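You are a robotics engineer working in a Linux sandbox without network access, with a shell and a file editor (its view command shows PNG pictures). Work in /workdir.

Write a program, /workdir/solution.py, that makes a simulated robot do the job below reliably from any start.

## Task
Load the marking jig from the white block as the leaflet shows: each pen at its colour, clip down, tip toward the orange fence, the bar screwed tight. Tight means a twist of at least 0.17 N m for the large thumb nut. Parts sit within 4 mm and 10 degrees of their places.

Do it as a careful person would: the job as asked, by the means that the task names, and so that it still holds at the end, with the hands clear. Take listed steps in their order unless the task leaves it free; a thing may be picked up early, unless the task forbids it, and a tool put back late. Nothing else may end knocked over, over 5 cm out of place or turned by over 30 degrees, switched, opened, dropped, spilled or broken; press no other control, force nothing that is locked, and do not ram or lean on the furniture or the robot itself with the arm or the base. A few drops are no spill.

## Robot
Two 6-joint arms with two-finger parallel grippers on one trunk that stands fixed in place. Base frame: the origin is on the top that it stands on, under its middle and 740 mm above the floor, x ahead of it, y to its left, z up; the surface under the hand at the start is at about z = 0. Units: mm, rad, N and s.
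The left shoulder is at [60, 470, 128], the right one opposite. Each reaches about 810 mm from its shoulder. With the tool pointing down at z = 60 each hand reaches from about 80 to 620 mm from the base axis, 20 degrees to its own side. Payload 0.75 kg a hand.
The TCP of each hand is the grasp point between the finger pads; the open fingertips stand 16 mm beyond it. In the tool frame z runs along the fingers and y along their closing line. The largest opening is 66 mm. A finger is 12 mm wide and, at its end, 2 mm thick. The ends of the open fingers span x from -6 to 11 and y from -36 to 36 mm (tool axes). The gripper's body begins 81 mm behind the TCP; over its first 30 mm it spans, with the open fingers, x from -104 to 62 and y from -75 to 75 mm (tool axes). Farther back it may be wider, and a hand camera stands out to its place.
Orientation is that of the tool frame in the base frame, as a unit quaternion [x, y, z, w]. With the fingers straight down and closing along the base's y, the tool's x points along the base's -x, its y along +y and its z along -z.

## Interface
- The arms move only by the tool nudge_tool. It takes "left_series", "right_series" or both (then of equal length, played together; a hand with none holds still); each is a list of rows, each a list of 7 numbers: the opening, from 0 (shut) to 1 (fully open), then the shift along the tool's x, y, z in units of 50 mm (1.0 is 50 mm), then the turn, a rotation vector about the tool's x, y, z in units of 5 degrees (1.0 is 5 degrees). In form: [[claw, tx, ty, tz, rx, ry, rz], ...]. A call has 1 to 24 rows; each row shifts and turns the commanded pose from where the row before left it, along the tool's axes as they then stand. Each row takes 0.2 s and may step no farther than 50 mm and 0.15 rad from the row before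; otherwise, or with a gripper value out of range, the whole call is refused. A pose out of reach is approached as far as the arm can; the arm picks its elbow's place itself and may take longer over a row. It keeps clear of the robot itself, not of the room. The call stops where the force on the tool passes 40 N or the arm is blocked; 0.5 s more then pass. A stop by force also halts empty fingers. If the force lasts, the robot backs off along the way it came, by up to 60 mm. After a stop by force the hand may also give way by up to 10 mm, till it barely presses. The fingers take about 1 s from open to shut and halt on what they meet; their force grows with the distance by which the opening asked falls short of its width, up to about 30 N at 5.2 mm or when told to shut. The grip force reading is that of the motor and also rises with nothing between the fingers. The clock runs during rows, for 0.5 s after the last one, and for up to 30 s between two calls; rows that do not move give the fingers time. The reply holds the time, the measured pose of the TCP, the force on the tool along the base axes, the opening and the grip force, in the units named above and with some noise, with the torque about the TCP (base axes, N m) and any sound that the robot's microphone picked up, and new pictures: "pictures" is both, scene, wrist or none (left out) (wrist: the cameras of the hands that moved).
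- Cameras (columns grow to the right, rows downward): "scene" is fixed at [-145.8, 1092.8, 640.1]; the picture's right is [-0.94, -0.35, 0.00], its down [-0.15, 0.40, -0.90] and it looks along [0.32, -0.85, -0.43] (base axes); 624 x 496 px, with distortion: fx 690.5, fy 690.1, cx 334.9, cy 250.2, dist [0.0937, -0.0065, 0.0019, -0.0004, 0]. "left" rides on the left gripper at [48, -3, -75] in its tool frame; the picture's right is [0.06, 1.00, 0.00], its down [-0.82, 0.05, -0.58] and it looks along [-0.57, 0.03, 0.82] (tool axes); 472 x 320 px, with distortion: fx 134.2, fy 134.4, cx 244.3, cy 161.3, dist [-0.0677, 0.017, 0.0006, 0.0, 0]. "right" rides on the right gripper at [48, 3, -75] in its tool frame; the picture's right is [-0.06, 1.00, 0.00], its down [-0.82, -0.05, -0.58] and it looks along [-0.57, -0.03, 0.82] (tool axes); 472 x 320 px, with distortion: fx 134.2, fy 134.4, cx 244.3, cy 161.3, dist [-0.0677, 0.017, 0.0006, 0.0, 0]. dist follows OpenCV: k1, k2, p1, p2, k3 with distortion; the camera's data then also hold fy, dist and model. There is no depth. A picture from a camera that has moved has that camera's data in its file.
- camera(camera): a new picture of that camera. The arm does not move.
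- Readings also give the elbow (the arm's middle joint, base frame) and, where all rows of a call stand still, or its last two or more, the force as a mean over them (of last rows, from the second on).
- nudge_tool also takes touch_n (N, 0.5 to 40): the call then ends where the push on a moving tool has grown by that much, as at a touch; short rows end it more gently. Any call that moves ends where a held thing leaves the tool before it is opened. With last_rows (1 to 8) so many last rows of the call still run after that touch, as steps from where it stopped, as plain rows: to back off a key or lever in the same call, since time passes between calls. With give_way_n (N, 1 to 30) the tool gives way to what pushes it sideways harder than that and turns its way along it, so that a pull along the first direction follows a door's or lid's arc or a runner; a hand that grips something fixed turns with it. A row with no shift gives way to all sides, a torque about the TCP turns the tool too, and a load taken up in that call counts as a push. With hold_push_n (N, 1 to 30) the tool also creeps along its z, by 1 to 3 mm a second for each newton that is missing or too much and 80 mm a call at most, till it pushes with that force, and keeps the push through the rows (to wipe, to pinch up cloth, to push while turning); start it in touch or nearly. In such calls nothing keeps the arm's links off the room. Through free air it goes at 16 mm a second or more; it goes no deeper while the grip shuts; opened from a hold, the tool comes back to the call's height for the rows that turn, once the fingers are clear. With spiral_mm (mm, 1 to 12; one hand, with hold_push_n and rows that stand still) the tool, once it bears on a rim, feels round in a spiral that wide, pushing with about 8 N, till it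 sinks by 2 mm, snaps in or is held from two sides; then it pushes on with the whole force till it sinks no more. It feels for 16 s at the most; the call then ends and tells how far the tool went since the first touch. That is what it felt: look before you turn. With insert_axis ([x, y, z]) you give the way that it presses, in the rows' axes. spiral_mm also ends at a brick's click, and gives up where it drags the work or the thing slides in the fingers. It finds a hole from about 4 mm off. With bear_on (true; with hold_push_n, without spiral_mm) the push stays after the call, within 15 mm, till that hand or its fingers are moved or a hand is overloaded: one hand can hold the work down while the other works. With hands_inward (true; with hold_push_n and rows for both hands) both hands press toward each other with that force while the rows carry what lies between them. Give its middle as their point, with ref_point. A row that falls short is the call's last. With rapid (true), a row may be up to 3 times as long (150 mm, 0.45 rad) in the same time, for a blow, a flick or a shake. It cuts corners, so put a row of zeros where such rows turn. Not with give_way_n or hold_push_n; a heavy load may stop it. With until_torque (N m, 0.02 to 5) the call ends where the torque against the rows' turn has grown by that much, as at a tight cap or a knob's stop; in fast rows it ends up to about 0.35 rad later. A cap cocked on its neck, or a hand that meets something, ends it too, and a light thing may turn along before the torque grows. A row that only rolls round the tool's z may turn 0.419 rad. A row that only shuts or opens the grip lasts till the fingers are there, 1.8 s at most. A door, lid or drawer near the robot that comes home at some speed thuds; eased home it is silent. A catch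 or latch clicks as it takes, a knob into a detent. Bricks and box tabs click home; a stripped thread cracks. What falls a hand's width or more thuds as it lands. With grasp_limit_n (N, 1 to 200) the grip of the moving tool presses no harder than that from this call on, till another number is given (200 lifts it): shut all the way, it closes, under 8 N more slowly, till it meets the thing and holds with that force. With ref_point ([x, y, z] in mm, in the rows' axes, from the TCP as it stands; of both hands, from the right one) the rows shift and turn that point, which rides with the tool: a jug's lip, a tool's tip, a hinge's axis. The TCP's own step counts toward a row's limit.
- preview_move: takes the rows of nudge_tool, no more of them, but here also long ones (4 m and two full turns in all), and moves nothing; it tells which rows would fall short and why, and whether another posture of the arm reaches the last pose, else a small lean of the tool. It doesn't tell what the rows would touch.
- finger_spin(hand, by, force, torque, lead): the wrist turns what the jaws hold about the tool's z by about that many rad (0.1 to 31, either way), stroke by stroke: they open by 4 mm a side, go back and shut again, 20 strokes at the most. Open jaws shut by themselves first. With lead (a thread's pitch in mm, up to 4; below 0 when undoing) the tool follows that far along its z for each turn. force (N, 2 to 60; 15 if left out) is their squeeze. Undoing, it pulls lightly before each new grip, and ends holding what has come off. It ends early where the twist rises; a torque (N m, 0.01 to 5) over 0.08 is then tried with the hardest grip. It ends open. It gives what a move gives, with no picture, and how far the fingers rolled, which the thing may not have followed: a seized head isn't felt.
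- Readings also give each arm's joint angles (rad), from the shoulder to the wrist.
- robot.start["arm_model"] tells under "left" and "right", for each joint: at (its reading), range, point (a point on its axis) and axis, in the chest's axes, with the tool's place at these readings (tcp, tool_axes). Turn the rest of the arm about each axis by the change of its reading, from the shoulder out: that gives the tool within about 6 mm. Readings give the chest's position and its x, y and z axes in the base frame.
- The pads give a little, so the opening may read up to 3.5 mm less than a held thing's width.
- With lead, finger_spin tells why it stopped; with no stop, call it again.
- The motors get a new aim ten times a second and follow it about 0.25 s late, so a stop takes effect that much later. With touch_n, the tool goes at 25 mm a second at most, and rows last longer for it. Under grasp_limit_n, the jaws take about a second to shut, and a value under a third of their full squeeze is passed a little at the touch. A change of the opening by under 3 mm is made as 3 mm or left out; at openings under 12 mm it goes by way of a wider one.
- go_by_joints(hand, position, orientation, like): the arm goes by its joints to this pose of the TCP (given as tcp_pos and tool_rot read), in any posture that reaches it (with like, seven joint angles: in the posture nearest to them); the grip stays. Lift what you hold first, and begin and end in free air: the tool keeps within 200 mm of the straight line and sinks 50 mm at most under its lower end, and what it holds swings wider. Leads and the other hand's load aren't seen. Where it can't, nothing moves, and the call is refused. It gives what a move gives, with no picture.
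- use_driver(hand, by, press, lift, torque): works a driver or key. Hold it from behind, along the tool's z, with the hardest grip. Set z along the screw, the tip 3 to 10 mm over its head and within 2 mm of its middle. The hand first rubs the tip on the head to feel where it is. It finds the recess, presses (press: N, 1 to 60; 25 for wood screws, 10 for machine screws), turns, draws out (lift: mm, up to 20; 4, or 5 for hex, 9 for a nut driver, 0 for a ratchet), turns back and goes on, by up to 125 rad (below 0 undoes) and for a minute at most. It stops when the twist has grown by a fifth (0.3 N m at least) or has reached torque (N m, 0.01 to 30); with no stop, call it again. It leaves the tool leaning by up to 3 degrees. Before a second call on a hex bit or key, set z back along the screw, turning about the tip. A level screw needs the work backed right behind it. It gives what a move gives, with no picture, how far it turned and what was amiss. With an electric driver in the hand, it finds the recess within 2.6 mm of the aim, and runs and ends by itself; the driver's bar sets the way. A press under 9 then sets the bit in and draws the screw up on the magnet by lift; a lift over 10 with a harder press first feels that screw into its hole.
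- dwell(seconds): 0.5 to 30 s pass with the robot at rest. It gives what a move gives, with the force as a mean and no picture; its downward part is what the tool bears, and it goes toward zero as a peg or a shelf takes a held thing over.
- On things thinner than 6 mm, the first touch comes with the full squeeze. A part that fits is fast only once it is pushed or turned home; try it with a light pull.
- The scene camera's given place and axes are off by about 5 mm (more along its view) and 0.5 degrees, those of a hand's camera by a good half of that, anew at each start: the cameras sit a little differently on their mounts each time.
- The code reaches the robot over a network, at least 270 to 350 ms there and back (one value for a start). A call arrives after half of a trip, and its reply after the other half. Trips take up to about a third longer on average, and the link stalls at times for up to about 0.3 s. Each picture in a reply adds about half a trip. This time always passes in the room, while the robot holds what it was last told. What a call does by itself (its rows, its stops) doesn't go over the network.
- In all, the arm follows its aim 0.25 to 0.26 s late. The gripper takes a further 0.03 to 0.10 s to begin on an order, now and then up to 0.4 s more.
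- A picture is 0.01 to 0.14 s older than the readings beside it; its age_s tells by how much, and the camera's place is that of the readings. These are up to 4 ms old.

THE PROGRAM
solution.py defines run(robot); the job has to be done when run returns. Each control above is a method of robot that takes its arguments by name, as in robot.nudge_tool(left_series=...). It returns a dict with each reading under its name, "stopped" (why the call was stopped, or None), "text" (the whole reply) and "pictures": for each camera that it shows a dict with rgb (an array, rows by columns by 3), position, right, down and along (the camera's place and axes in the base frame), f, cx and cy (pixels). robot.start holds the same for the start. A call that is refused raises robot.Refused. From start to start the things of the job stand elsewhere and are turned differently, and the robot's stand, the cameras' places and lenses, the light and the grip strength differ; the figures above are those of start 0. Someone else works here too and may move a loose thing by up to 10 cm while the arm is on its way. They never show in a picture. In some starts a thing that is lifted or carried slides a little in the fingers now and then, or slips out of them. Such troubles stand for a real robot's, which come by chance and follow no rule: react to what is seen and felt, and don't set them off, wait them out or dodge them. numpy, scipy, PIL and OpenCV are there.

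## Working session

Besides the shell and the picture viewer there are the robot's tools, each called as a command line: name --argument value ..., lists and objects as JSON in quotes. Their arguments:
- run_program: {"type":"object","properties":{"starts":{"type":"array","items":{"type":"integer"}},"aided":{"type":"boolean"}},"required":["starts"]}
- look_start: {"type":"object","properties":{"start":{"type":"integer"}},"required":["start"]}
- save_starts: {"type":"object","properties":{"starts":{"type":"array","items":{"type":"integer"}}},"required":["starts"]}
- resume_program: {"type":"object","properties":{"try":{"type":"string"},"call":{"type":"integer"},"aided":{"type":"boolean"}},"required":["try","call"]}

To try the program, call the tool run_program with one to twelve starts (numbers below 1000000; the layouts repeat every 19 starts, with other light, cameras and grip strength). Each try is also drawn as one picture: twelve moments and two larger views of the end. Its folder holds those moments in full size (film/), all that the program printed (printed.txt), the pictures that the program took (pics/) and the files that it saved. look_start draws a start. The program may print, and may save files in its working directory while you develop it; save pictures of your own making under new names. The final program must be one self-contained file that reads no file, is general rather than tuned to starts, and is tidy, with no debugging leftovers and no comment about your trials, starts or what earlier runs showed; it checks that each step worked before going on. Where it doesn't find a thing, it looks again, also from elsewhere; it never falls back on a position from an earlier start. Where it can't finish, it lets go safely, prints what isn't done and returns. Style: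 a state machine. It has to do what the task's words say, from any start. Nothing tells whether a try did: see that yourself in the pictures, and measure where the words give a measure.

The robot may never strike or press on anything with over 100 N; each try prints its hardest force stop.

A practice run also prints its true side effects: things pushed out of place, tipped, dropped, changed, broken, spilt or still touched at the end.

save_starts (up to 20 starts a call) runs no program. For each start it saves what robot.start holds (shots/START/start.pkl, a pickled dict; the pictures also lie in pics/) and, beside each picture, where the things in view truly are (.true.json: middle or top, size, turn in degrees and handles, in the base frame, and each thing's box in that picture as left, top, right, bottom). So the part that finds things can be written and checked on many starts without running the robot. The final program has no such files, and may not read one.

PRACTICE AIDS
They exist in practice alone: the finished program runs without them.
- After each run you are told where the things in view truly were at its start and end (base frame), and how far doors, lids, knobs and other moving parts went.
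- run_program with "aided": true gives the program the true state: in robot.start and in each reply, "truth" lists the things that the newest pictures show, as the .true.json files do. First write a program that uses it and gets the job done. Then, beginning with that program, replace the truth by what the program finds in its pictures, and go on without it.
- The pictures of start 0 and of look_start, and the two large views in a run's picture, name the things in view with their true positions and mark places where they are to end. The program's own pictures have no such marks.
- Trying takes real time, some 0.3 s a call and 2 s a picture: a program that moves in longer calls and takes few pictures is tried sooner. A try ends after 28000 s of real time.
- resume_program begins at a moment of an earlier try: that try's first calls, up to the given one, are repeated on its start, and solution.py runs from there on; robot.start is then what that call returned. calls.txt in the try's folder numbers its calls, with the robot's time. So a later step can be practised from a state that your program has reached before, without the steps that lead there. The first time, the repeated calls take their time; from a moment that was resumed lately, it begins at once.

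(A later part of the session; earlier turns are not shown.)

```bash
cd /workdir && wc -l src/*.py && cat src/a_geometry.py src/b_station.py
```

```text
   372 src/a_geometry.py
   195 src/b_station.py
   475 src/c_arm.py
   402 src/d_sight.py
    70 src/dev.py
   217 src/e_grips.py
   782 src/f_job.py
    47 src/x0.py
    65 src/x1.py
    29 src/x10.py
    42 src/x11.py
    37 src/x12.py
    15 src/x13.py
    15 src/x14.py
    59 src/x2.py
    43 src/x3.py
    43 src/x4.py
    12 src/x5.py
     7 src/x6.py
    38 src/x7.py
    22 src/x8.py
    36 src/x9.py
  3023 total
"""Loads the marking jig: ten pens from the white block, then the clamp bar, then the two nuts.

All places are in the station frame, which is fixed to the jig: x runs from the colour strip to the
orange fence, y towards the white block, z up from the table. Each hand finds that frame with its
own camera by matching the edges of a solid model. Units are mm, rad, N and s.
"""
import contextlib
import copy
import itertools
from collections import Counter

import cv2
import numpy as np
from scipy.ndimage import gaussian_filter1d
from scipy.spatial.transform import Rotation

X, Y, Z = np.eye(3)
DEG = np.pi / 180


class Trouble(Exception):
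    """A step did not work out."""


# ----------------------------------------------------------------------------- geometry

def unit(v):
    v = np.asarray(v, float)
    return v / np.maximum(np.linalg.norm(v, axis=-1, keepdims=True), 1e-12)


def turn(vector):
    """Rotation matrix of a rotation vector."""
    return cv2.Rodrigues(np.asarray(vector, float))[0]


def heading(angle):
    return np.array([np.cos(angle), np.sin(angle), 0.0])


def wrap(angle, period=2 * np.pi):
    return (angle + period / 2) % period - period / 2


def spread(shift, angle):
    """Covariance of a pose from the deviations of its place (mm) and its turn (degrees)."""
    return np.diag(np.r_[np.ones(3) * shift, np.ones(3) * angle * DEG] ** 2)


class Pose:
    """A frame: its origin p and its axes, the columns of R."""

    def __init__(self, p, R=np.eye(3)):
        self.p = np.array(p, float)
        self.R = np.array(R, float)

    @staticmethod
    def from_axes(p, x, z):
        """The frame with this z axis whose x axis lies nearest to x."""
        z = unit(z)
        y = unit(np.cross(z, x))
        return Pose(p, np.array([np.cross(y, z), y, z]).T)

    def __matmul__(self, other):
        return Pose(self.p + self.R @ other.p, self.R @ other.R)

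    def inverse(self):
        return Pose(-self.R.T @ self.p, self.R.T)

    def outer(self, points):
        return np.asarray(points, float) @ self.R.T + self.p

    def inner(self, points):
        return (np.asarray(points, float) - self.p) @ self.R

    def moved(self, shift):
        return Pose(self.p + shift, self.R)

    def nudged(self, step):
        """Shifted by step[:3] and turned about its own origin by step[3:], in the outer axes."""
        return Pose(self.p + step[:3], turn(step[3:]) @ self.R)

    def minus(self, other):
        """The step that nudges the other pose onto this one."""
        return np.r_[self.p - other.p, Rotation.from_matrix(self.R @ other.R.T).as_rotvec()]


def rotation(axis, angle):
    return Pose((0, 0, 0), turn(axis * angle))


def rod_frame(middle, along):
    """The frame of a lying rod, with y along it and z upwards."""
    across = np.cross(along, Z)
    return Pose.from_axes(middle, across, np.cross(across, along))


class Camera:
    """One picture with its lens, its pose and a mask of the pixels that are not hidden."""

    def __init__(self, picture):
        u, _, v = np.linalg.svd(np.array([picture[k] for k in ("right", "down", "along")], float).T)
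        self.pose = Pose(picture["position"], u @ v)
        self.focal = np.array([picture["f"], picture["fy"]], float)
        self.centre = np.array([picture["cx"], picture["cy"]], float)
        self.dist = np.array(picture["dist"], float)
        self.rgb = np.asarray(picture["rgb"], np.float32)
        self.mask = np.ones(self.rgb.shape[:2], np.float32)

    def at(self, pose):
        other = copy.copy(self)
        other.pose = pose
        return other

    def distort(self, xy):
        k1, k2, p1, p2, k3 = self.dist
        x, y = xy[..., 0], xy[..., 1]
        r2 = x * x + y * y
        gain = 1 + r2 * (k1 + r2 * (k2 + r2 * k3))
        return np.stack([x * gain + 2 * p1 * x * y + p2 * (r2 + 2 * x * x),
                         y * gain + p1 * (r2 + 2 * y * y) + 2 * p2 * x * y], -1)

    def project(self, points):
        local = self.pose.inner(points)
        depth = np.maximum(local[..., 2:], np.linalg.norm(local[..., :2], axis=-1, keepdims=True) / 3 + 1e-6)
        return self.distort(local[..., :2] / depth) * self.focal + self.centre

    def rays(self, pixels):
        seen = (np.asarray(pixels, float) - self.centre) / self.focal
        xy = seen.copy()
        for _ in range(25):
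            xy += 0.6 * (seen - self.distort(xy))
        return unit(np.concatenate([xy, np.ones_like(xy[..., :1])], -1) @ self.pose.R.T)

    def read(self, pixels):
        """Colours at these pixels, and for each 1 where it is in plain view, else 0."""
        pixels = np.asarray(pixels, np.float32)
        shape = pixels.shape[:-1]
        grid = np.clip(pixels, -9, 9999).reshape(-1, shape[-1], 2)
        colours = cv2.remap(self.rgb, grid, None, cv2.INTER_CUBIC, borderMode=cv2.BORDER_REPLICATE)
        return colours.reshape(shape + (3,)), cv2.remap(self.mask, grid, None, cv2.INTER_NEAREST).reshape(shape)

    def hide(self, outline, margin=4):
        """Masks the inside of a closed outline in space."""
        outline = np.asarray(outline, float)
        share = np.linspace(0, 1, 8, endpoint=False)[:, None]
        points = outline[:, None] + share * (np.roll(outline, -1, 0) - outline)[:, None]
        polygon = [self.project(points.reshape(-1, 3)).round().astype(np.int32)]
        self.mask = self.mask.copy()
        cv2.fillPoly(self.mask, polygon, 0)
        cv2.polylines(self.mask, polygon, True, 0, 2 * margin)

    def hide_prism(self, prism, margin=4):
        local = self.pose.inner(prism.corners)
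        if local[:, 2].min() > 1:
            hull = cv2.convexHull((local[:, :2] / local[:, 2:]).astype(np.float32), returnPoints=False)
            self.hide(prism.corners[hull[:, 0]], margin)


# ----------------------------------------------------------------------------- solid models

PAINT = dict(table=(205, 198, 203), plate=(112, 108, 120), white=(250, 243, 238), orange=(225, 120, 45),
             blue=(50, 80, 180), red=(205, 45, 55), green=(45, 140, 70), black=(50, 47, 50),
             grey=(165, 160, 170), steel=(150, 145, 152), chrome=(200, 192, 190),
             brass=(175, 135, 62), bar=(90, 87, 95), hole=(12, 12, 12),
             yellow=(228, 185, 42))
UNSHADED = ("blue", "red", "green", "black", "grey", "chrome", "brass", "bar")


class Prism:
    """A convex polygon swept along a vector and scaled. Its edges are "all", "top" (the far face's) or "none"."""

    def __init__(self, base, sweep, paint, edges="all", taper=1.0):
        near = np.array(base, float)
        far, following = near + sweep + (taper - 1) * (near - near.mean(0)), np.roll(near, -1, 0)
        self.corners = np.vstack([near, far])
        normals = unit(np.vstack([np.cross(following - near, far - near), [np.cross(*(near[1:3] - near[0]))] * 2]))
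        anchors = np.vstack([near, near[:1], far[:1]])
        self.normals = normals * np.sign(((anchors - self.corners.mean(0)) * normals).sum(1))[:, None]
        self.offsets = (self.normals * anchors).sum(1)
        self.paint = paint
        lines = np.concatenate([np.stack(ends, 1) for ends in
                                ((far, np.roll(far, -1, 0)), (near, following), (near, far))])
        self.edges = lines[:dict(all=len(lines), top=len(near), none=0)[edges]]

    def placed(self, pose):
        other = copy.copy(self)
        other.corners, other.edges = pose.outer(self.corners), pose.outer(self.edges)
        other.normals = self.normals @ pose.R.T
        other.offsets = self.offsets + other.normals @ pose.p
        return other


def box(xs, ys, zs, paint, edges="all"):
    base = [(xs[i], ys[j], zs[0]) for i, j in ((0, 0), (1, 0), (1, 1), (0, 1))]
    return Prism(base, Z * (zs[1] - zs[0]), paint, edges)


def post(x, y, radius, zs, paint, edges="all", sides=12, taper=1.0):
    radius *= 2 / (1 + np.cos(np.pi / sides))
    base = [(x, y, zs[0]) + radius * heading(2 * np.pi * i / sides) for i in range(sides)]
    return Prism(base, Z * (zs[1] - zs[0]), paint, edges, taper)


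class Edges:
    """Points on edges as a camera should see them, with the change of colour across each (0: any)."""

    def __init__(self, camera, points, directions, contrast=None):
        self.camera, self.points, self.contrast = camera, points, contrast
        self.pixels = camera.project(points)
        self.along = unit(camera.project(points + 0.1 * unit(directions)) - self.pixels)
        self.across = self.along[:, ::-1] * (-1, 1)

    def subset(self, keep):
        other = copy.copy(self)
        for name in ("points", "pixels", "along", "across", "contrast"):
            setattr(other, name, getattr(self, name)[keep])
        return other

    def slopes(self, pivot):
        """How far each edge moves across itself as all points shift and turn about the pivot."""
        gradient = np.stack([((self.camera.project(self.points + 0.05 * axis) - self.pixels) * self.across).sum(1)
                             for axis in (X, Y, Z)], 1) / 0.05
        return np.c_[gradient, np.cross(self.points - pivot, gradient)]

    def responses(self, reach):
        """Offsets across the edges, half a pixel apart, and how well the picture steps there."""
        offsets = np.arange(-reach, reach + 0.1, 0.5)
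        line = self.pixels[:, None] + offsets[:, None] * self.across[:, None]
        reads = [self.camera.read(line + k * self.along[:, None]) for k in (-1, 0, 1)]
        steps = gaussian_filter1d(sum(r[0] for r in reads) / 3, 1.2, axis=1, order=1, mode="nearest") * 2
        signed = (steps * unit(self.contrast)[:, None]).sum(2)
        return offsets, np.where(self.contrast.any(1)[:, None], signed, np.linalg.norm(steps, axis=2)) / np.sqrt(3) * reads[1][1]


class Solids:
    """Prisms that hide one another; only those of `subject` give edges."""

    def __init__(self, subject, others=()):
        prisms = list(subject) + list(others)
        counts = [len(p.normals) for p in prisms]
        self.normals = np.vstack([p.normals for p in prisms]).astype(np.float32)
        self.offsets = np.concatenate([p.offsets for p in prisms]).astype(np.float32)
        self.first = np.cumsum([0] + counts[:-1])
        self.owner = np.repeat(np.arange(len(prisms)), counts)
        self.low, self.high = (np.array([end(p.corners, 0) for p in prisms]) for end in (np.min, np.max))
        shade = np.interp(self.normals[:, 2], [-1, 0, 0.7, 1], [0.4, 0.6, 0.88, 1])
        shade[np.array([p.paint in UNSHADED for p in prisms])[self.owner]] = 0.95
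        self.colours = np.array([PAINT[p.paint] for p in prisms])[self.owner] * shade[:, None]
        self.lines = np.concatenate([p.edges for p in subject])
        self.line_owner = np.repeat(np.arange(len(subject)), [len(p.edges) for p in subject])

    def cast(self, origin, rays):
        """For each ray the distance to the first prism, that prism and the face it meets."""
        slant = rays.astype(np.float32) @ self.normals.T
        slant[np.abs(slant) < 1e-7] = 1e-7
        reach = (self.offsets - origin.astype(np.float32) @ self.normals.T) / slant
        entries = np.where(slant < 0, reach, -1e9)
        enter = np.maximum.reduceat(entries, self.first, 1)
        leave = np.minimum.reduceat(np.where(slant > 0, reach, 1e9), self.first, 1)
        enter = np.where((enter <= leave) & (enter > 0), enter, 1e9)
        prism = enter.argmin(1)
        return enter.min(1), prism, np.where(self.owner == prism[:, None], entries, -2e9).argmax(1)

    def heights(self, places):
        """Height of the surface at each place; what stands higher than the block is left aside."""
        return np.maximum(50 - self.cast(places * (1, 1, 0) + 50 * Z, np.tile(-Z, (len(places), 1)))[0], 0)

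    def clearance(self, points):
        """A lower bound of each point's distance from the prisms, 30 at most; below 0 inside one."""
        near = ((points.min(0) < self.high + 30) & (points.max(0) > self.low - 30)).all(1)[self.owner]
        first = np.flatnonzero(np.diff(self.owner[near], prepend=-1))
        heights = self.normals[near] @ points.T.astype(np.float32) - self.offsets[near, None]
        return np.maximum.reduceat(heights, first).min(0, initial=30)

    def edges(self, camera, gap):
        """The visible edges that stand out, sampled about `gap` pixels apart."""
        eye = camera.pose.p
        starts, spans = self.lines[:, 0], self.lines[:, 1] - self.lines[:, 0]
        ranges = np.maximum(np.linalg.norm(starts + spans / 2 - eye, axis=1), 30)
        counts = np.minimum(np.linalg.norm(spans, axis=1) * camera.focal[0] / ranges / gap + 0.7, 80).astype(int)
        line = np.repeat(np.arange(len(counts)), counts)
        share = (np.arange(len(line)) - np.repeat(np.cumsum(counts) - counts, counts) + 0.5) / counts[line]
        points = starts[line] + share[:, None] * spans[line]
        pixels = camera.project(points)
        keep = (camera.read(pixels)[1] > 0) & (np.abs(pixels / camera.mask.shape[::-1] - 0.5) < 0.488).all(1)
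        line, points = line[keep], points[keep]
        edges = Edges(camera, points, spans[line])
        ranges = np.linalg.norm(points - eye, axis=1)
        hits = [self.cast(eye, camera.rays(edges.pixels + k * edges.across)) for k in (-1.3, -0.15, 0.15, 1.3)]
        own = [(prism == self.line_owner[line]) & (np.abs(far - ranges) < 3) for far, prism, _ in hits[1:3]]
        unhidden = np.minimum(hits[1][0], hits[2][0]) > ranges - 3
        colours = [self.colours[face] for _, _, face in hits]
        edges.contrast = colours[2] - colours[1]
        size = np.linalg.norm(edges.contrast, axis=1) / np.sqrt(3)
        even = np.maximum(np.abs(colours[0] - colours[1]), np.abs(colours[3] - colours[2])).max(1) < 0.4 * size
        return edges.subset((own[0] | own[1]) & unhidden & even & (size > 28)
                            & (np.maximum(hits[0][0], hits[3][0]) < 1e8))


class Match:
    """Finds the rigid step that lays model edges on a picture's edges.

    `sample(step, gap)` gives the edges after a step and the pivot that they turn about. The result is
    `step` with its covariance `cov`, the number of edge points `count` and the share `good` that fit.
    """

    def __init__(self, sample, prior, reach=0):
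        self.step, self.cov, self.count, self.good = np.zeros(6), prior, 0, 0.0
        self.prior = prior
        if reach:
            self.search(*sample(self.step, 7), reach)
        for width in (3, 1.5, 1):
            self.refine(*sample(self.step, 4), width)

    def search(self, edges, pivot, reach):
        """Random search over the prior, narrowing from blurred to sharp responses."""
        if len(edges.points) < 8:
            return
        slopes = edges.slopes(pivot)
        offsets, responses = edges.responses(reach)
        responses = np.clip(responses / 12, 0, 1)
        chance, cov = np.random.default_rng(0), self.prior
        for blur in (6, 4, 2.6, 1.6):
            ridges = (gaussian_filter1d(responses, blur, axis=1, mode="constant")
                      - 0.7 * gaussian_filter1d(responses, 3 * blur, axis=1, mode="constant"))
            steps = np.vstack([self.step, self.step + chance.normal(size=(3000, 6)) @ np.linalg.cholesky(cov).T])
            columns = np.clip(((steps @ slopes.T + reach) * 2).round().astype(int), 0, len(offsets) - 1)
            best = steps[np.argsort(-ridges[np.arange(len(slopes)), columns].mean(1))[:25]]
            self.step, cov = best[0], np.cov(best.T) + 1e-3 * self.prior

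    def refine(self, edges, pivot, width):
        """Robust least squares on the strongest response near each edge point."""
        self.count, self.good = len(edges.points), 0.0
        if self.count < 8:
            return
        slopes = edges.slopes(pivot)
        offsets, responses = edges.responses(7)
        inner = responses[:, 1:-1]
        peaks = np.sqrt(np.abs(inner)) * ((inner >= responses[:, :-2]) & (inner > responses[:, 2:]) & (inner > 3.5))
        rows, stiffness, step = np.arange(self.count), np.linalg.inv(self.prior), np.zeros(6)
        for _ in range(5):
            scores = peaks * np.exp(-0.5 * ((offsets[1:-1] - (slopes @ step)[:, None]) / width) ** 2)
            k = scores.argmax(1) + 1
            a, b, c = responses[rows, k - 1], responses[rows, k], responses[rows, k + 1]
            misses = offsets[k] + 0.25 * (a - c) / np.minimum(a - 2 * b + c, -1e-6) - slopes @ step
            weights = 4 * (scores.max(1) > 0) * np.clip(b / 15, 0, 1) / (1 + (misses / (0.35 * width)) ** 2)
            self.cov = np.linalg.inv((slopes.T * weights) @ slopes + stiffness)
            step += self.cov @ ((slopes.T * weights) @ misses - stiffness @ (self.step + step))
        self.step = self.step + step
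        self.edges, self.fits = edges, (np.abs(misses) < 0.7) & (weights > 0)
        self.good = self.fits.mean()


def locate_camera(camera, sample, prior, reach):
    """Corrects the camera's pose by the edges that `sample(camera, gap)` gives."""
    def view(step, gap):
        seen = camera.at(camera.pose.nudged(-step))
        return sample(seen, gap), seen.pose.p

    match = Match(view, prior, reach)
    return camera.at(camera.pose.nudged(-match.step)), match


def locate_thing(camera, shape, pose, others, prior, reach):
    """Corrects the pose of a thing of this shape that lies among other prisms."""
    def view(step, gap):
        place = pose.nudged(step)
        return Solids([p.placed(place) for p in shape], others).edges(camera, gap * 0.6), place.p

    match = Match(view, prior, reach)
    return pose.nudged(match.step), match


# ----------------------------------------------------------------------------- the station

COLOURS = ("blue", "red", "green", "grey", "black")     # in the order in which the leaflet loads them
PLATE_TOP = 11.8
SLOT_Y = 117.0 - 26.0 * np.arange(10)
STRIP_X = 220.2
WALL_X, FENCE_X = 239.1, 384.3
STUDS = {"left": np.array([347.1, 147.0, 0]), "right": np.array([347.1, -147.0, 0])}
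STUD_SHOULDER, STUD_TOP = 34.0, 58.0
BLOCK_TOP = 47.6
HOLES = [np.array([261.0 + 42 * column, y, 0]) for y in (231.0, 279.0) for column in range(5)]
PEN_RADIUS, PEN_HALF = 5.9, 70.0
PEN_STANDING_Z, PEN_LYING_Z = 76.0, 27.4
PEN_SHOULDER_Z, PEN_CLIP_Z, PEN_PIVOT_Z = 134.0, 122.0, 28.0
BAR_SEAT, BAR_REST = np.array([347.1, 0, 41.0]), np.array([460.0, 0, 15.6])
ON_EDGE = rotation(Y, 90 * DEG)
BAR_HALF, BAR_HOLE, NUT_HALF = 5.8, 147.0, 7.5
NUT_STARTED_Z, NUT_HOME_Z = 60.5, 54.7
TAPE_Y = (-307.4, -292.0)


def fixtures():
    """The table with its tape, the jig, the block, the bar's rest and the nuts' tray."""
    parts = [box((-300, 900), (-900, 560), (-5, 0), "table", "none"),
             box((209.7, 396.7), (-159.5, 159.5), (0, PLATE_TOP), "plate"),
             box((233.3, WALL_X), (-130.5, 130.5), (PLATE_TOP, 29.2), "white"),
             box((FENCE_X, 392.2), (-130.5, 130.5), (PLATE_TOP, 34), "orange"),
             box((211, 229.5), (-130.3, 130.3), (PLATE_TOP, PLATE_TOP + 0.2), "white", "top"),
             box((235.1, 455.2), (209.8, 300.1), (0, BLOCK_TOP), "white"),
             box((40, 500), TAPE_Y, (0, 0.1), "yellow", "top"),
             box((245.3, 354.9), (-239.6, -200.1), (0, 7.7), "white"),
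             box((438.1, 481.9), (-129.8, 129.8), (0, 5.5), "white")]
    parts += [box((438.1, 481.9), (y - 5.8, y + 5.8), (5.5, 15.6), "white") for y in (110, -110)]
    parts += [post(x, -220, 2.2, (7.7, 20), "steel", "none", 6) for x in (270, 330)]
    tooth = np.array([(-11, PLATE_TOP), (-11, 22.1), (-4.1, 29.1), (4.1, 29.1), (11, 22.1), (11, PLATE_TOP)])
    half_tooth = np.vstack([tooth[:3], [(0.9, 29.1), (0.9, PLATE_TOP)]])
    outlines = [tooth + (y - 13, 0) for y in SLOT_Y[:-1]]
    outlines += [(half_tooth + (130, 0)) * (side, 1) for side in (1, -1)]
    for near, far in ((269.2, 283.2), (341.0, 353.1)):
        parts += [Prism([(near, y, z) for y, z in outline], X * (far - near), "white") for outline in outlines]
    for x, y, _ in STUDS.values():
        parts.append(post(x, y, 6.8, (PLATE_TOP, STUD_SHOULDER), "steel"))
        parts.append(post(x, y, 3, (STUD_SHOULDER, STUD_TOP), "steel", "none", 8))
        parts += [post(screw, np.sign(y) * 148, 4.9, (PLATE_TOP, 14), "black", sides=10) for screw in (225.2, 382.1)]
    return parts


def pen_shape(colour):
    """A pen about its middle, with z towards its tip and x towards its clip."""
    return [post(0, 0, PEN_RADIUS, (-55.7, 50.5), colour), post(0, 0, 2.7, (-PEN_HALF, -58.7), "chrome", sides=6),
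            post(0, 0, 5.6, (-58.7, -55.7), "chrome", "none", 8), post(0, 0, 5.4, (50.5, PEN_HALF), "chrome", sides=8, taper=0.25)]


# The bar about its middle, with y along it; the nut about its middle, with its collar towards -z.
BAR = [box((-9.8, 9.8), (-159.6, 159.6), (-5.6, 6), "bar")] + [post(0, y, 3.5, (6, 6.1), "hole", "top", 8) for y in (BAR_HOLE, -BAR_HOLE)]
NUT = [post(0, 0, 12.3, (-3.5, 7.5), "brass", sides=16), post(0, 0, 8.3, (-7.5, -3.5), "brass"),
       post(0, 0, 3, (-7.6, 7.6), "hole", sides=8)]
SHAPES = dict(bar=BAR, nut=NUT, pen=pen_shape("grey"), **{colour: pen_shape(colour) for colour in COLOURS})


def standing(hole, clip):
    """Pose of a pen that stands in this hole with its clip at this heading."""
    return Pose.from_axes(HOLES[hole] + Z * PEN_STANDING_Z, heading(clip), -Z)


def lying(slot):
    """Pose of a pen that lies in this slot as the leaflet shows."""
    return Pose.from_axes((FENCE_X - PEN_HALF - 2.3, SLOT_Y[slot], PEN_LYING_Z), -Z, X)


def along_pen(pose):
    return rod_frame(pose.p, pose.R[:, 2])


def along_bar(pose):
    return rod_frame(pose.p, pose.R[:, 1])


def on_edge(bar):
    return abs(bar.R[2, 2]) < 0.7


def upright(place):
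    """Pose of a nut whose collar rests on this place."""
    return Pose(place + Z * NUT_HALF)


def started_nut(side):
    return Pose(STUDS[side] + Z * NUT_STARTED_Z)


def balanced(camera):
    """The camera's colours with the cast taken out, so that the table comes out at 1."""
    bright = camera.rgb[camera.mask > 0]
    bright = bright[bright.sum(1) >= np.percentile(bright.sum(1), 55)]
    return np.median(bright, 0)


def tints(colours):
    """How strongly each balanced colour is orange, blue, red or green, from 0 to 1."""
    r, g, b = np.moveaxis(colours / (colours.max(-1, keepdims=True) + 0.08), -1, 0)
    return {name: np.clip(value, 0, 1) for name, value in dict(
        orange=np.minimum((g - b - 0.08) * 8, (r - g - 0.2) * 8), blue=(b - np.maximum(r, g) - 0.15) * 6,
        red=np.minimum((r - g - 0.3) * 6, (b - g + 0.16) * 12), green=(g - np.maximum(r, b) - 0.12) * 6).items()}


def rough_station(camera):
    """Pose of the station as this camera has it, by the fence, the dark plate and the coloured strip."""
    cell, middle = 4.0, np.array([305.0, 0, 20])
    steps = np.arange(-110, 111) * cell
    grid = np.stack(np.meshgrid(steps, steps, [0.0], indexing="ij"), -1)[:, :, 0]
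    patch = np.s_[68:153, 68:153]
    x, y, _ = np.moveaxis(grid[patch] + middle, -1, 0)
    wanted = [(abs(x - 388) < 8) & (abs(y) < 130), (abs(x - STRIP_X) < 10) & (abs(y) < 130),
              (abs(x - 312) < 24) & (abs(y) < 155) | (abs(x - 254) < 10) & (abs(y) < 155)]
    wanted = [(w / w.sum()).astype(np.float32) for w in wanted]
    white, best = balanced(camera), (-1.0, None)
    for yaw in np.arange(-32, 33, 4) * DEG:
        frame = Pose(middle, turn(Z * yaw))
        colours, visible = camera.read(camera.project(frame.outer(grid)))
        tint = tints(colours / white)
        shade = (colours / white).mean(-1)
        found = [2 * tint["orange"], 1.5 * (tint["blue"] + tint["red"] + tint["green"]),
                 0.5 * ((shade < 0.75) & (shade > 0.15))]
        score = sum(cv2.matchTemplate((f * visible).astype(np.float32), w, cv2.TM_CCORR) for f, w in zip(found, wanted))
        i, j = np.unravel_index(score.argmax(), score.shape)
        if score[i, j] > best[0]:
            best = score[i, j], frame @ Pose(np.array([i - 68, j - 68, 0]) * cell - middle)
    return best[1]


class Thing:
    """A pen, the bar or a nut. Its seat is ("hole", n), ("slot", n), ("stud", side), ("studs", 0) or None."""

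    def __init__(self, kind, pose, colour=None, seat=None):
        self.kind, self.pose, self.colour, self.seat = kind, pose, colour, seat

    def prisms(self, pose=None):
        return [prism.placed(pose or self.pose) for prism in SHAPES[self.colour or self.kind]]


class Station:
    """What is known of the things at the station."""

    def __init__(self):
        self.fixtures = fixtures()
        self.strip = []                     # colour that each slot asks for
        self.things = []                    # loose things whose place is known and that no hand holds
        self.easel = Pose((466, 0, 0))      # foot of the leaflet's easel; until it is seen, as near as it can be

    def all(self, kind):
        return [thing for thing in self.things if thing.kind == kind]

    def at(self, *seat):
        return next((thing for thing in self.things if thing.seat == seat), None)

    def free_holes(self):
        return [hole for hole in range(len(HOLES)) if not self.at("hole", hole)]

    def fixed(self):
        patches = [box((STRIP_X - 6.8, STRIP_X + 6.8), (y - 9.8, y + 9.8), (PLATE_TOP, PLATE_TOP + 0.3),
                       colour.replace("grey", "table"), "top") for y, colour in zip(SLOT_Y, self.strip)]
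        return self.fixtures + patches

    def loose(self, but=None):
        return [prism for thing in self.things if thing is not but for prism in thing.prisms()]

    def prisms(self, but=None):
        return self.fixed() + self.loose(but)

    def obstacles(self, but=None):
        """All that a hand must keep off, with the neighbouring station and both leaflets."""
        wedge = np.array([(0, 0, 0), (204, 0, 280), (330, 0, 0)])
        return self.prisms(but) + [Prism(wedge - Y * 330, Y * 660, "white").placed(self.easel),
                                   Prism(wedge + (485, -380, 0), Y * -500, "white"),
                                   box((222, 440), (-800, -355), (0, 35), "white"),
                                   box((240, 420), (-800, -377), (0, 110), "white")]

    def locate(self, camera, prior, reach):
        return locate_camera(camera, Solids(self.fixed(), self.loose()).edges, prior, reach)

    def find(self, camera):
        """Locates a camera that knows nothing of where the station stands."""
        camera = camera.at(rough_station(camera).inverse() @ camera.pose)
        orbit = np.eye(6)
        orbit[:3, 3:] = np.cross(np.eye(3), camera.pose.p - (305, 0, 20)).T
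        fits = []
        for shift in (0, 20, -20, 40, -40):     # the teeth repeat, so a fit may be a slot off
            seen = camera.at(camera.pose.moved(Y * shift))
            for prior in (spread(7, 3), spread(3, 1.5)):
                seen, match = self.locate(seen, orbit @ prior @ orbit.T, 24)
            fits.append((seen, match))
        return max(fits, key=lambda fit: fit[1].good * fit[1].count ** 0.25)
```

```bash
cd /workdir && cat src/c_arm.py
```

```text
# ----------------------------------------------------------------------------- the arms

SHOULDER = np.array([60.0, 470, 128])
JOINT_POINTS = np.array([[0, 0, 0], [0, 0, 0], [59.55, 0, 300], [59.55, 0, 500], [59.55, 0, 600], [59.55, 0, 705]])
STRETCHED_TCP = np.array([59.55, 0, 799.8])
MOVING_JOINTS = [0, 1, 3, 4, 5, 6]
JOINT_LOW = np.array([-3.03, -1.79, 0.06, -3.03, -1.81, -3.03])
JOINT_HIGH = np.array([3.03, 1.2, 3.08, 3.03, 2.18, 3.03])
FULL_OPENING = 66.0
CAMERA_MOUNTS = {"left": Pose((47.58, -2.75, -74.49), turn((-0.4898, -0.4612, 1.4597))),
                 "right": Pose((47.62, 2.89, -75.85), turn((-0.469, -0.4977, 1.5746)))}
# One finger in the tool frame, y counted from its pad: sharp edges of its outline, and all that it hides.
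FINGER_EDGES = [((9.91, 2.65, 11.54), (16.99, 20.87, -26.44), 14), ((1.07, -0.01, 15.98), (6.99, 0.16, 16.45), 3),
                ((-22.83, 6.05, -43.39), (-2.13, 0.27, 12.54), 20), ((25.36, 17.45, -43.83), (25.66, 22.73, -43.68), 4)]
FINGER_OUTLINE = np.array([(-0.9, 0, 15.8), (9, 0.2, 16.6), (18.4, 24.5, -34), (26, 25.4, -43.6), (26, 26, -50),
                           (22, 27, -57), (20, 28, -69), (0, 28, -85), (-25, 0, -85), (-25.3, 3, -58), (-25.3, 6.7, -50)])


def lattice(corners, gap=12.0):
    """Points about `gap` apart on all lines between these corners."""
    corners = np.asarray(corners, float)
    points = np.vstack([np.linspace(a, b, int(np.linalg.norm(a - b) / gap) + 2)
                        for i, a in enumerate(corners) for b in corners[:i]])
    return points[np.unique((points / (0.6 * gap)).round(), axis=0, return_index=True)[1]]


def block_points(xs, ys, zs):
    return lattice([(x, y, z) for x in xs for y in ys for z in zs], 20)


FINGER_POINTS = np.vstack([lattice([(-1, 0, 16), (9, 0, 16), (9, 2, 16), (-1, 2, 16), (18, 25, -34), (-20, 22, -36)], 7),
                           block_points((-25, 26), (5, 27), (-43, -70))])
HAND_POINTS = np.vstack([block_points((-25, 25), (-75, 75), (-72, -105)), block_points((46, 66), (-12, 12), (-74, -94)),
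                         block_points((-108, -50), (-21, 21), (-95, -138)), block_points((-30, 30), (-30, 30), (-110, -225))])
# How far the aim must lead each joint as it falls or rises (the shoulder's per metre of reach), and the doubt in that.
FRICTION = np.array([[-0.0025, -0.095, -0.013, -0.003, -0.005, -0.003], [0.0025, -0.006, 0.003, 0.003, 0.004, 0.003]])
FRICTION_DOUBT = np.array([0.003, 0.04, 0.012, 0.004, 0.008, 0.004])


def robot_body(berth):
    """The camera pole and the arms' feet in the base frame, as wide as the arms shun them, and this much wider."""
    mast = [(33 + berth) * heading(k * np.pi / 4) + Z * 100 for k in range(8)]
    body = [post(0, 0, 62 + berth, (0, 60), "black"), post(0, 0, 53 + berth, (60, 125), "black"),
            Prism(mast, np.array([-200, 0, 600]), "black")]
    return body + [post(SHOULDER[0], side * SHOULDER[1], radius + berth, (0, top), "black")
                   for side in (1, -1) for radius, top in ((102, 110), (62, 170))]


def hand_points(opening):
    finger = FINGER_POINTS + Y * opening / 2
    return np.vstack([finger, finger * (1, -1, 1), HAND_POINTS])


class Chain:
    """Kinematics of one arm in the base frame."""

    def __init__(self, side):
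        self.sign = -1 if side == "left" else 1
        self.shoulder = SHOULDER * (1, -self.sign, 1)
        self.axes = np.array([Z * self.sign, Y, Y, Z * self.sign, Y, Z * self.sign])

    def links(self, q):
        """Pose of the tool, and a point on each joint's axis with that axis."""
        link, points, axes = Pose(self.shoulder), [], []
        for axis, point, angle in zip(self.axes, JOINT_POINTS, q):
            points.append(link.outer(point))
            axes.append(link.R @ axis)
            rotation = turn(axis * angle)
            link = link @ Pose(point - rotation @ point, rotation)
        return link @ Pose(STRETCHED_TCP), np.array(points), np.array(axes)

    def tool(self, q):
        return self.links(q)[0]

    def jacobian(self, q):
        tool, points, axes = self.links(q)
        return np.vstack([np.cross(axes, tool.p - points).T, axes.T])

    def joints(self, tool):
        """Joint angles for this pose, with the elbow up and the wrist bent down; None if it is too far."""
        wrist = tool.outer((0, 0, -199.8)) - self.shoulder
        upper, kink = np.hypot(59.55, 300), np.arctan2(59.55, 300)
        bend = (wrist @ wrist - upper ** 2 - 300 ** 2) / (600 * upper)
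        if abs(bend) > 0.995:
            return None
        bend, bearing = np.arccos(bend), np.arctan2(wrist[1], wrist[0])
        lift = (np.arctan2(np.hypot(*wrist[:2]), wrist[2]) - kink
                - np.arctan2(300 * np.sin(bend), upper + 300 * np.cos(bend)))
        forearm = turn(Z * bearing) @ turn(Y * (lift + bend + kink))
        a, b, c = Rotation.from_matrix(forearm.T @ tool.R).as_euler("ZYZ")
        return np.array([self.sign * bearing, lift, bend + kink, self.sign * a, b, self.sign * c])


def joint_gap(a, b):
    """Roughly how far the hand moves between two sets of joint angles."""
    return np.linalg.norm((a - b) * (450, 450, 400, 200, 220, 100))


def find_way(start, goal, clear, lifts):
    """Corners of a clear way in joint space: from either end grows a tree, first straight up, then at random."""
    chance = np.random.default_rng(0)
    low = np.maximum(np.minimum(start, goal) - (0.2, 0.6, 0.6, 0.3, 0.4, 0.1), JOINT_LOW)
    high = np.minimum(np.maximum(start, goal) + (0.2, 0.1, 0.1, 0.3, 0.4, 0.1), JOINT_HIGH)
    trees = [[start]], [[goal]]
    way = [start, goal] if clear(start, goal) else None
    for k in range(1200):
        if way:
            break
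        own, other, seeds = trees[k % 2], trees[1 - k % 2], lifts[k % 2]
        wish = seeds[k // 2] if k // 2 < len(seeds) and seeds[k // 2] is not None else chance.uniform(low, high)
        branch = min(own, key=lambda path: joint_gap(path[-1], wish))
        node = branch[-1] + (wish - branch[-1]) * min(1, 150 / joint_gap(branch[-1], wish))
        if clear(branch[-1], node):
            own.append(branch + [node])
            back = min(other, key=lambda path: joint_gap(path[-1], node))
            if clear(node, back[-1]):
                way = (own[-1] + back[::-1])[::1 - 2 * (k % 2)]
    for _ in range(2 if way and len(way) > 2 else 0):
        rest, way = [way[0]] + [q for a, b in zip(way, way[1:]) for q in ((a + b) / 2, b)], []
        while rest:
            far = next((k for k in range(len(rest) - 1, 0, -1) if clear(way[0], rest[k])), 0) if way else 0
            way, rest = [rest[far]] + way, rest[far + 1:]
    return way


class Arm:
    """An arm that learns from its camera where it truly is, and from its readings how it trails its aim."""

    STRAY = spread(0.9, 0.25)       # what fixed joint offsets leave unexplained

    def __init__(self, robot, side, station):
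        self.robot, self.side, self.station, self.chain = robot, side, station, Chain(side)
        self.note(robot.start)
        self.aim = self.q.copy()
        self.opening = self.width
        self.mount = CAMERA_MOUNTS[side]
        # Shift of the base, offsets of the six joints, and the stray of the tool near the last picture.
        self.error = np.zeros(15)
        self.error_cov = np.diag(np.r_[150, 150, 3, 0.3, [0.05] * 5, [0] * 6] ** 2)
        self.error_cov[9:, 9:] = self.STRAY
        self.seen_at = self.q.copy()
        self.oriented = self.located = False    # whether any picture, and the last one, showed where the station is
        self.friction = FRICTION.copy()
        self.direction = np.zeros(6)
        self.berth = 0                          # grows whenever the arm has shied from the robot's own body
        self.load, self.held = None, None       # the thing in the fingers, and its pose in the tool frame

    def call(self, control, **arguments):
        try:
            return getattr(self.robot, control)(**arguments)
        except self.robot.Refused as refusal:
            raise Trouble(f"{control} was refused: {refusal}") from refusal

    def note(self, reply):
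        self.q = np.array(reply[self.side + "_joint angles"])[MOVING_JOINTS]
        read = Pose(reply[self.side + "_tcp_pos"], Rotation.from_quat(reply[self.side + "_tool_rot"]).as_matrix())
        jacobian = self.chain.jacobian(self.q)[:3]
        self.q += np.linalg.solve(jacobian.T @ jacobian + 300 ** 2 * np.eye(6),
                                  jacobian.T @ (read.p - self.chain.tool(self.q).p))
        self.width = reply[self.side + "_gripper_width"]
        self.reply = reply

    # ---- where the tool truly is

    def nearness(self, q):
        return np.exp(-np.linalg.norm(q - self.seen_at) / 1.2)

    def pose(self, q=None):
        q = self.q if q is None else q
        return self.chain.tool(q + self.error[3:9]).moved(self.error[:3]).nudged(self.error[9:] * self.nearness(q))

    def solve(self, pose):
        """The joint readings at which the tool truly has this pose; None if there are none."""
        stray = np.zeros(6)
        for _ in range(3):
            q = self.chain.joints(pose.nudged(-stray).moved(-self.error[:3]))
            if q is None:
                return None
            q = q - self.error[3:9]
            stray = self.error[9:] * self.nearness(q)
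        return q if (q > JOINT_LOW).all() and (q < JOINT_HIGH).all() else None

    def picture(self):
        """A new picture, posed in the tool frame, with the fingers masked."""
        camera = Camera(self.call("camera", camera=self.side)["pictures"][self.side]).at(self.mount)
        for side in (1, -1):
            camera.hide((FINGER_OUTLINE + Y * self.width / 2) * (1, side, 1), 3)
        camera.hide([(0, -90, -69), (0, 90, -69), (0, 90, -110), (0, -90, -110)])
        return camera

    def fit_mount(self, camera):
        """Finds where the camera sits on the hand from the outline of the fingers."""
        points, directions = [], []
        for start, end, count in FINGER_EDGES:
            for side in (1, -1):
                points += list((np.linspace(start, end, count) + Y * self.width / 2) * (1, side, 1))
                directions += [np.subtract(start, end) * (side, 1, side)] * count
        points, directions = np.array(points), np.array(directions)
        self.mount = locate_camera(camera.at(CAMERA_MOUNTS[self.side]),
                                   lambda seen, _: Edges(seen, points, directions, np.ones_like(points)),
                                   spread(2.5, 0.25), 30)[0].pose

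    def sensitivity(self):
        """How the camera's pose changes with each part of the error."""
        lever = np.eye(6)
        lever[:3, 3:] = np.cross(np.eye(3), self.pose().R @ self.mount.p).T
        return lever @ np.hstack([np.eye(6)[:, :3], self.chain.jacobian(self.q + self.error[3:9]), np.eye(6)])

    def forget(self):
        """Lets the stray fade by how far the arm has gone since the last picture."""
        fade = np.r_[np.ones(9), np.full(6, 0.95 * self.nearness(self.q))]
        self.error, self.error_cov = self.error * fade, self.error_cov * np.outer(fade, fade)
        self.error_cov[9:, 9:] += (1 - fade[-1] ** 2) * self.STRAY
        self.seen_at = self.q.copy()

    def learn(self, camera, cov):
        """Iterated Kalman update of the error from a located camera."""
        before = self.error.copy()
        for _ in range(4):
            slopes = self.sensitivity()
            gain = self.error_cov @ slopes.T @ np.linalg.inv(slopes @ self.error_cov @ slopes.T + cov)
            self.error = before + gain @ (camera.pose.minus(self.pose() @ self.mount) + slopes @ (self.error - before))
        self.error_cov = self.error_cov - gain @ slopes @ self.error_cov

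    def look(self):
        """Takes a picture, corrects the arm by the station in it, and returns it posed in the station frame."""
        camera = self.picture()
        plain = camera.mask
        for prism in self.carried():
            camera.hide_prism(prism)
        self.forget()
        camera = camera.at(self.pose() @ self.mount)
        if not self.oriented:
            located, match = self.station.find(camera)
        else:
            slopes = self.sensitivity()
            located, match = self.station.locate(camera, 3 * slopes @ self.error_cov @ slopes.T + spread(0.5, 0.15), 16)
        self.located = match.count >= 50 and match.good >= 0.5
        trace(self, camera, located, match)
        if self.located:
            self.oriented = True
            self.learn(located, 2 * match.cov + spread(0.12, 0.03))
        camera = camera.at(self.pose() @ self.mount)
        camera.mask = plain
        return camera

    # ---- moving

    def trail(self, q, direction):
        """How far the aim must lead each joint that moves in this direction."""
        reach = np.hypot(*(self.chain.tool(q).outer((0, 0, -100)) - self.chain.shoulder)[:2]) / 1000
        scale = np.array([1, reach, 1, 1, 1, 1])
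        return np.where(direction > 0, self.friction[1], np.where(direction < 0, self.friction[0], 0)) * scale, scale

    def rows(self, aims):
        """Rows of nudge_tool that lead the aim through these joint angles."""
        rows, last = [], self.chain.tool(self.aim)
        for aim in aims:
            pose = self.chain.tool(aim)
            step = (last.inverse() @ pose).minus(Pose(np.zeros(3)))
            rows.append([min(self.opening / FULL_OPENING, 1), *(step[:3] / 50), *(step[3:] / (5 * DEG))])
            last = pose
        return [[float(value) for value in row] for row in rows]

    def strides(self, a, b):
        """How many rows it takes from one aim to the next."""
        step = self.chain.tool(b).minus(self.chain.tool(a))
        return int(max(np.linalg.norm(step[:3]) / 46, np.linalg.norm(step[3:]) / 0.14)) + 1

    def nudge(self, rows, aim, **options):
        """Runs rows that end at this aim; tells whether they ran to their end. Only a twist may stop them."""
        self.note(self.call("nudge_tool", **{self.side + "_series": rows}, **options))
        stopped = self.reply["stopped"]
        if "out of reach" in self.reply["text"]:
            stopped = f"the {self.side} hand fell short of its aim"
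            self.berth += 6 * ("body" in self.reply["text"])
        self.aim = (self.q if stopped else aim).copy()
        trace_move(self, aim)
        if stopped and not ("until_torque" in options and "torque" in stopped):
            self.wake()
            raise Trouble(stopped)
        return not stopped

    def send(self, aims, **options):
        aims = [q for a, b in zip([self.aim] + aims, aims) for q in np.linspace(a, b, self.strides(a, b) + 1)[1:]]
        for first in range(0, len(aims), 24):
            part = aims[first:first + 24]
            self.nudge(self.rows(part), part[-1], **options)

    def lead(self, path):
        """The aims that take the joints along a path, each leading by the friction that it meets."""
        aims, last, lead = [], self.q, self.aim - self.q
        for q in path:
            moving = np.abs(q - last) > 0.0004
            self.direction = np.where(moving, np.sign(q - last), self.direction)
            lead = np.where(moving, self.trail(q, self.direction)[0], lead)
            aims.append(q + lead)
            last = q
        return aims

    def paced(self, corners, pace):
        """Joint angles row by row along straight lines in joint space, easing in and out."""
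        fine = np.vstack([corners[0]] + [np.linspace(a, b, 9)[1:] for a, b in zip(corners, corners[1:])])
        poses = [self.chain.tool(q) for q in fine]
        steps = np.array([b.minus(a) for a, b in zip(poses, poses[1:])])
        cost = np.max([np.linalg.norm(steps[:, :3], axis=1) / pace, np.abs(np.diff(fine, axis=0)).max(1) / 0.15,
                       np.linalg.norm(steps[:, 3:], axis=1) / 0.125], axis=0)
        cost = np.r_[0, np.cumsum(cost + 1e-9)]
        count = int(np.ceil(cost[-1])) + 2
        speed = np.minimum(np.minimum(np.arange(count) + 1, np.arange(count, 0, -1)), 2.5)
        marks = np.cumsum(speed) / speed.sum() * cost[-1]
        return np.array([np.interp(marks, cost, joint) for joint in fine.T]).T

    def reach(self, pose):
        q = self.solve(pose)
        if q is None:
            raise Trouble(f"the {self.side} hand cannot reach {pose.p.round()}")
        return q

    def travel(self, corners, pace=30):
        """Goes through these joint angles and learns the friction from where it comes to rest."""
        path = self.paced([self.q] + list(corners), pace)
        aims = self.lead(path)
        self.send(aims + aims[-1:])
        steady = (path[-1] - path[max(len(path) - 6, 0)]) * self.direction > 0.012
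        self.learn_friction(steady & (np.abs(self.q - path[-1]) < 0.03), 0.15)

    def learn_friction(self, joints, rate):
        """Takes note of how far these joints, which have just come to rest, trail their aim."""
        trailing = (self.aim - self.q) / self.trail(self.q, self.direction)[1]
        telling = joints & (self.direction == [[-1], [1]])
        self.friction = np.clip(self.friction + rate * telling * (trailing - self.friction),
                                FRICTION - FRICTION_DOUBT, FRICTION + FRICTION_DOUBT)

    def carried(self):
        return self.load.prisms(self.held) if self.load else []

    def outline(self):
        """Points on the hand and its load in the tool frame."""
        return np.vstack([hand_points(max(self.opening, self.width))] + [lattice(p.corners, 8) for p in self.carried()])

    def obstacles(self, but=None):
        """All that the hand must keep off; a pen that is missing may stand in any free hole."""
        prisms = self.station.obstacles(but) + [prism.placed(Pose(self.error[:3])) for prism in robot_body(self.berth)]
        if len(self.station.all("pen")) + bool(self.load and self.load.kind == "pen") < len(HOLES):
            prisms += [prism.placed(standing(hole, 0)) for hole in self.station.free_holes() for prism in SHAPES["pen"]]
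        return Solids(prisms)

    def ease(self, *poses):
        """How far the joints stay from their limits and from awkward postures at these poses."""
        qs = [self.solve(pose) for pose in poses]
        if any(q is None for q in qs):
            return -1.0
        qs = np.array(qs)
        return min((qs - JOINT_LOW).min(), (JOINT_HIGH - qs).min(), qs[:, 2].min() - 0.5, qs[:, 4].min() - 0.3)

    def swing(self, pose, pace=40):
        """Goes to this pose by the joints, on a way that keeps the hand and its load clear."""
        if not self.load:
            with contextlib.suppress(Trouble):
                self.anchor()
        goal, obstacles, points = self.reach(pose), self.obstacles(), self.outline()
        ends = [self.pose().outer(points), pose.outer(points)]
        spare = [np.minimum(obstacles.clearance(end), 4) - 1 for end in ends]

        def clear(a, b):
            for q in np.linspace(a, b, int(joint_gap(a, b) / 14) + 2)[::-1]:
                there = self.pose(q).outer(points)
                needed = np.min([room + 0.15 * np.linalg.norm(there - end, axis=1) for room, end in zip(spare, ends)], 0)
                if (obstacles.clearance(there) < np.minimum(needed, 22)).any():
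                    return False
            return True

        lifts = [[self.solve(end.moved(Z * rise)) for rise in (20, 45, 80, 120)] for end in (self.pose(), pose)]
        way = find_way(self.q, goal, clear, lifts)
        if way is None:
            raise Trouble(f"the {self.side} hand finds no clear way to {pose.p.round()}")
        self.travel(way[1:], pace)

    def slide(self, pose, pace=15):
        """Goes to this pose in a straight line."""
        start = self.pose()
        step = pose.minus(start)
        count = int(np.linalg.norm(step * (1, 1, 1, 150, 150, 150)) / 25) + 1
        self.travel([self.reach(start.nudged(step * (k + 1) / count)) for k in range(count)], pace)

    def wriggle(self, pose):
        """Creeps to this pose while the shoulder and the wrist sway, so that holes find their pins."""
        rows = np.arange(1, 37)
        path = np.linspace(self.q, self.reach(pose), len(rows) + 1)[1:]
        for joint, sway, period in ((0, 0.003, 6), (4, 0.006, 9)):
            path[:, joint] += sway * np.minimum(rows / 15, 1) * np.sin(2 * np.pi * rows / period)
        self.send(self.lead(path))

    def settle(self, pose, within=(1.0, 1.0, 1.5), degrees=(1.2, 1.2, 1.2), tries=6):
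        """Nudges the tool until it is this near to the pose, along and about the station's axes."""
        goal, weights = self.reach(pose), 1 / np.r_[within, np.multiply(degrees, DEG)]
        for _ in range(tries):
            miss, start = pose.minus(self.pose()), self.q
            if (np.abs(miss * weights) < 1).all():
                break
            slopes = self.chain.jacobian(start) * weights[:, None]
            step = np.linalg.solve(slopes.T @ slopes + np.eye(6) / 0.03 ** 2, slopes.T @ (miss * weights))
            needed = np.linalg.norm(slopes * step, axis=0) > 0.35
            self.direction = np.where(needed, np.sign(step), self.direction)
            fresh, harder = start + step + self.trail(goal, self.direction)[0], self.aim + 0.5 * step
            pushed = np.where(step > 0, np.maximum(fresh, harder), np.minimum(fresh, harder))
            aim = np.where(needed, np.clip(pushed, fresh - FRICTION_DOUBT, fresh + FRICTION_DOUBT), self.aim)
            self.send([aim, aim])
            self.learn_friction(needed & ((self.q - start) * self.direction > 0.002), 0.4)
            trace_settle(self, pose, miss)

    def steady(self):
        """Puts the aim midway in the joints' friction, so that the tool stays put as its load changes."""
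        self.send([self.q + self.friction.mean(0) * self.trail(self.q, self.direction)[1]])

    def anchor(self):
        """Gives the aim anew as a whole, since rows are steps whose small errors add up."""
        tool = self.chain.tool(self.aim)
        self.note(self.call("go_by_joints", hand=self.side, position=tool.p.tolist(), like=np.insert(self.aim, 2, 0).tolist(),
                            orientation=Rotation.from_matrix(tool.R).as_quat().tolist()))

    def wake(self):
        """Takes up a known aim a little above where the tool is."""
        self.aim = self.q - (0, 0.04, 0, 0, 0, 0)
        self.anchor()

    def roll(self, angle, stride, **options):
        """Rolls the tool about its own z; tells whether it got there."""
        count = int(abs(angle) / stride) + 1
        row = [self.opening / FULL_OPENING, 0, 0, 0, 0, 0, float(angle / count / (5 * DEG))]
        for first in range(0, count, 24):
            rows = [row] * min(24, count - first)
            if not self.nudge(rows, self.aim + np.eye(6)[5] * self.chain.sign * angle * len(rows) / count, **options):
                return False
        return True

    def overlook(self, target, distance):
        """Looks at the target from this far, as nearly from above as the arm can; None if it cannot."""
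        away = unit((target - self.error[:3] - self.chain.shoulder) * (1, 1, 0))
        obstacles, points = self.obstacles(), self.outline()
        for tilt in np.arange(0, 37, 12) * DEG:
            for front in (-X, Y, -Y):
                axes = Pose.from_axes(target, front, away * np.sin(tilt) - Z * np.cos(tilt))
                pose = axes @ Pose(-self.mount.p - Z * distance)
                if self.ease(pose) > 0.08 and obstacles.clearance(pose.outer(points)).min() > 15:
                    self.swing(pose)
                    return self.look()
        return None

    # ---- holding

    def shut(self, *widths, force=200):
        """Shuts the fingers on a thing that should have one of these widths."""
        self.opening = 0
        self.send([self.aim] * 2, grasp_limit_n=force)
        if min(abs(self.width - width) for width in widths) > 3.5:
            raise Trouble(f"the {self.side} fingers shut to {self.width} mm instead of {widths[0]}")

    def open(self, opening):
        self.opening = opening
        self.send([self.aim] * 2)

    def take(self, thing, held):
        self.station.things.remove(thing)
        self.load, self.held, thing.seat = thing, held, None

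    def leave(self, opening, pose, seat=None):
        """Lets go of the load, which then has this pose."""
        self.open(opening)
        thing, self.load = self.load, None
        thing.pose, thing.seat = pose, seat
        self.station.things.append(thing)
```

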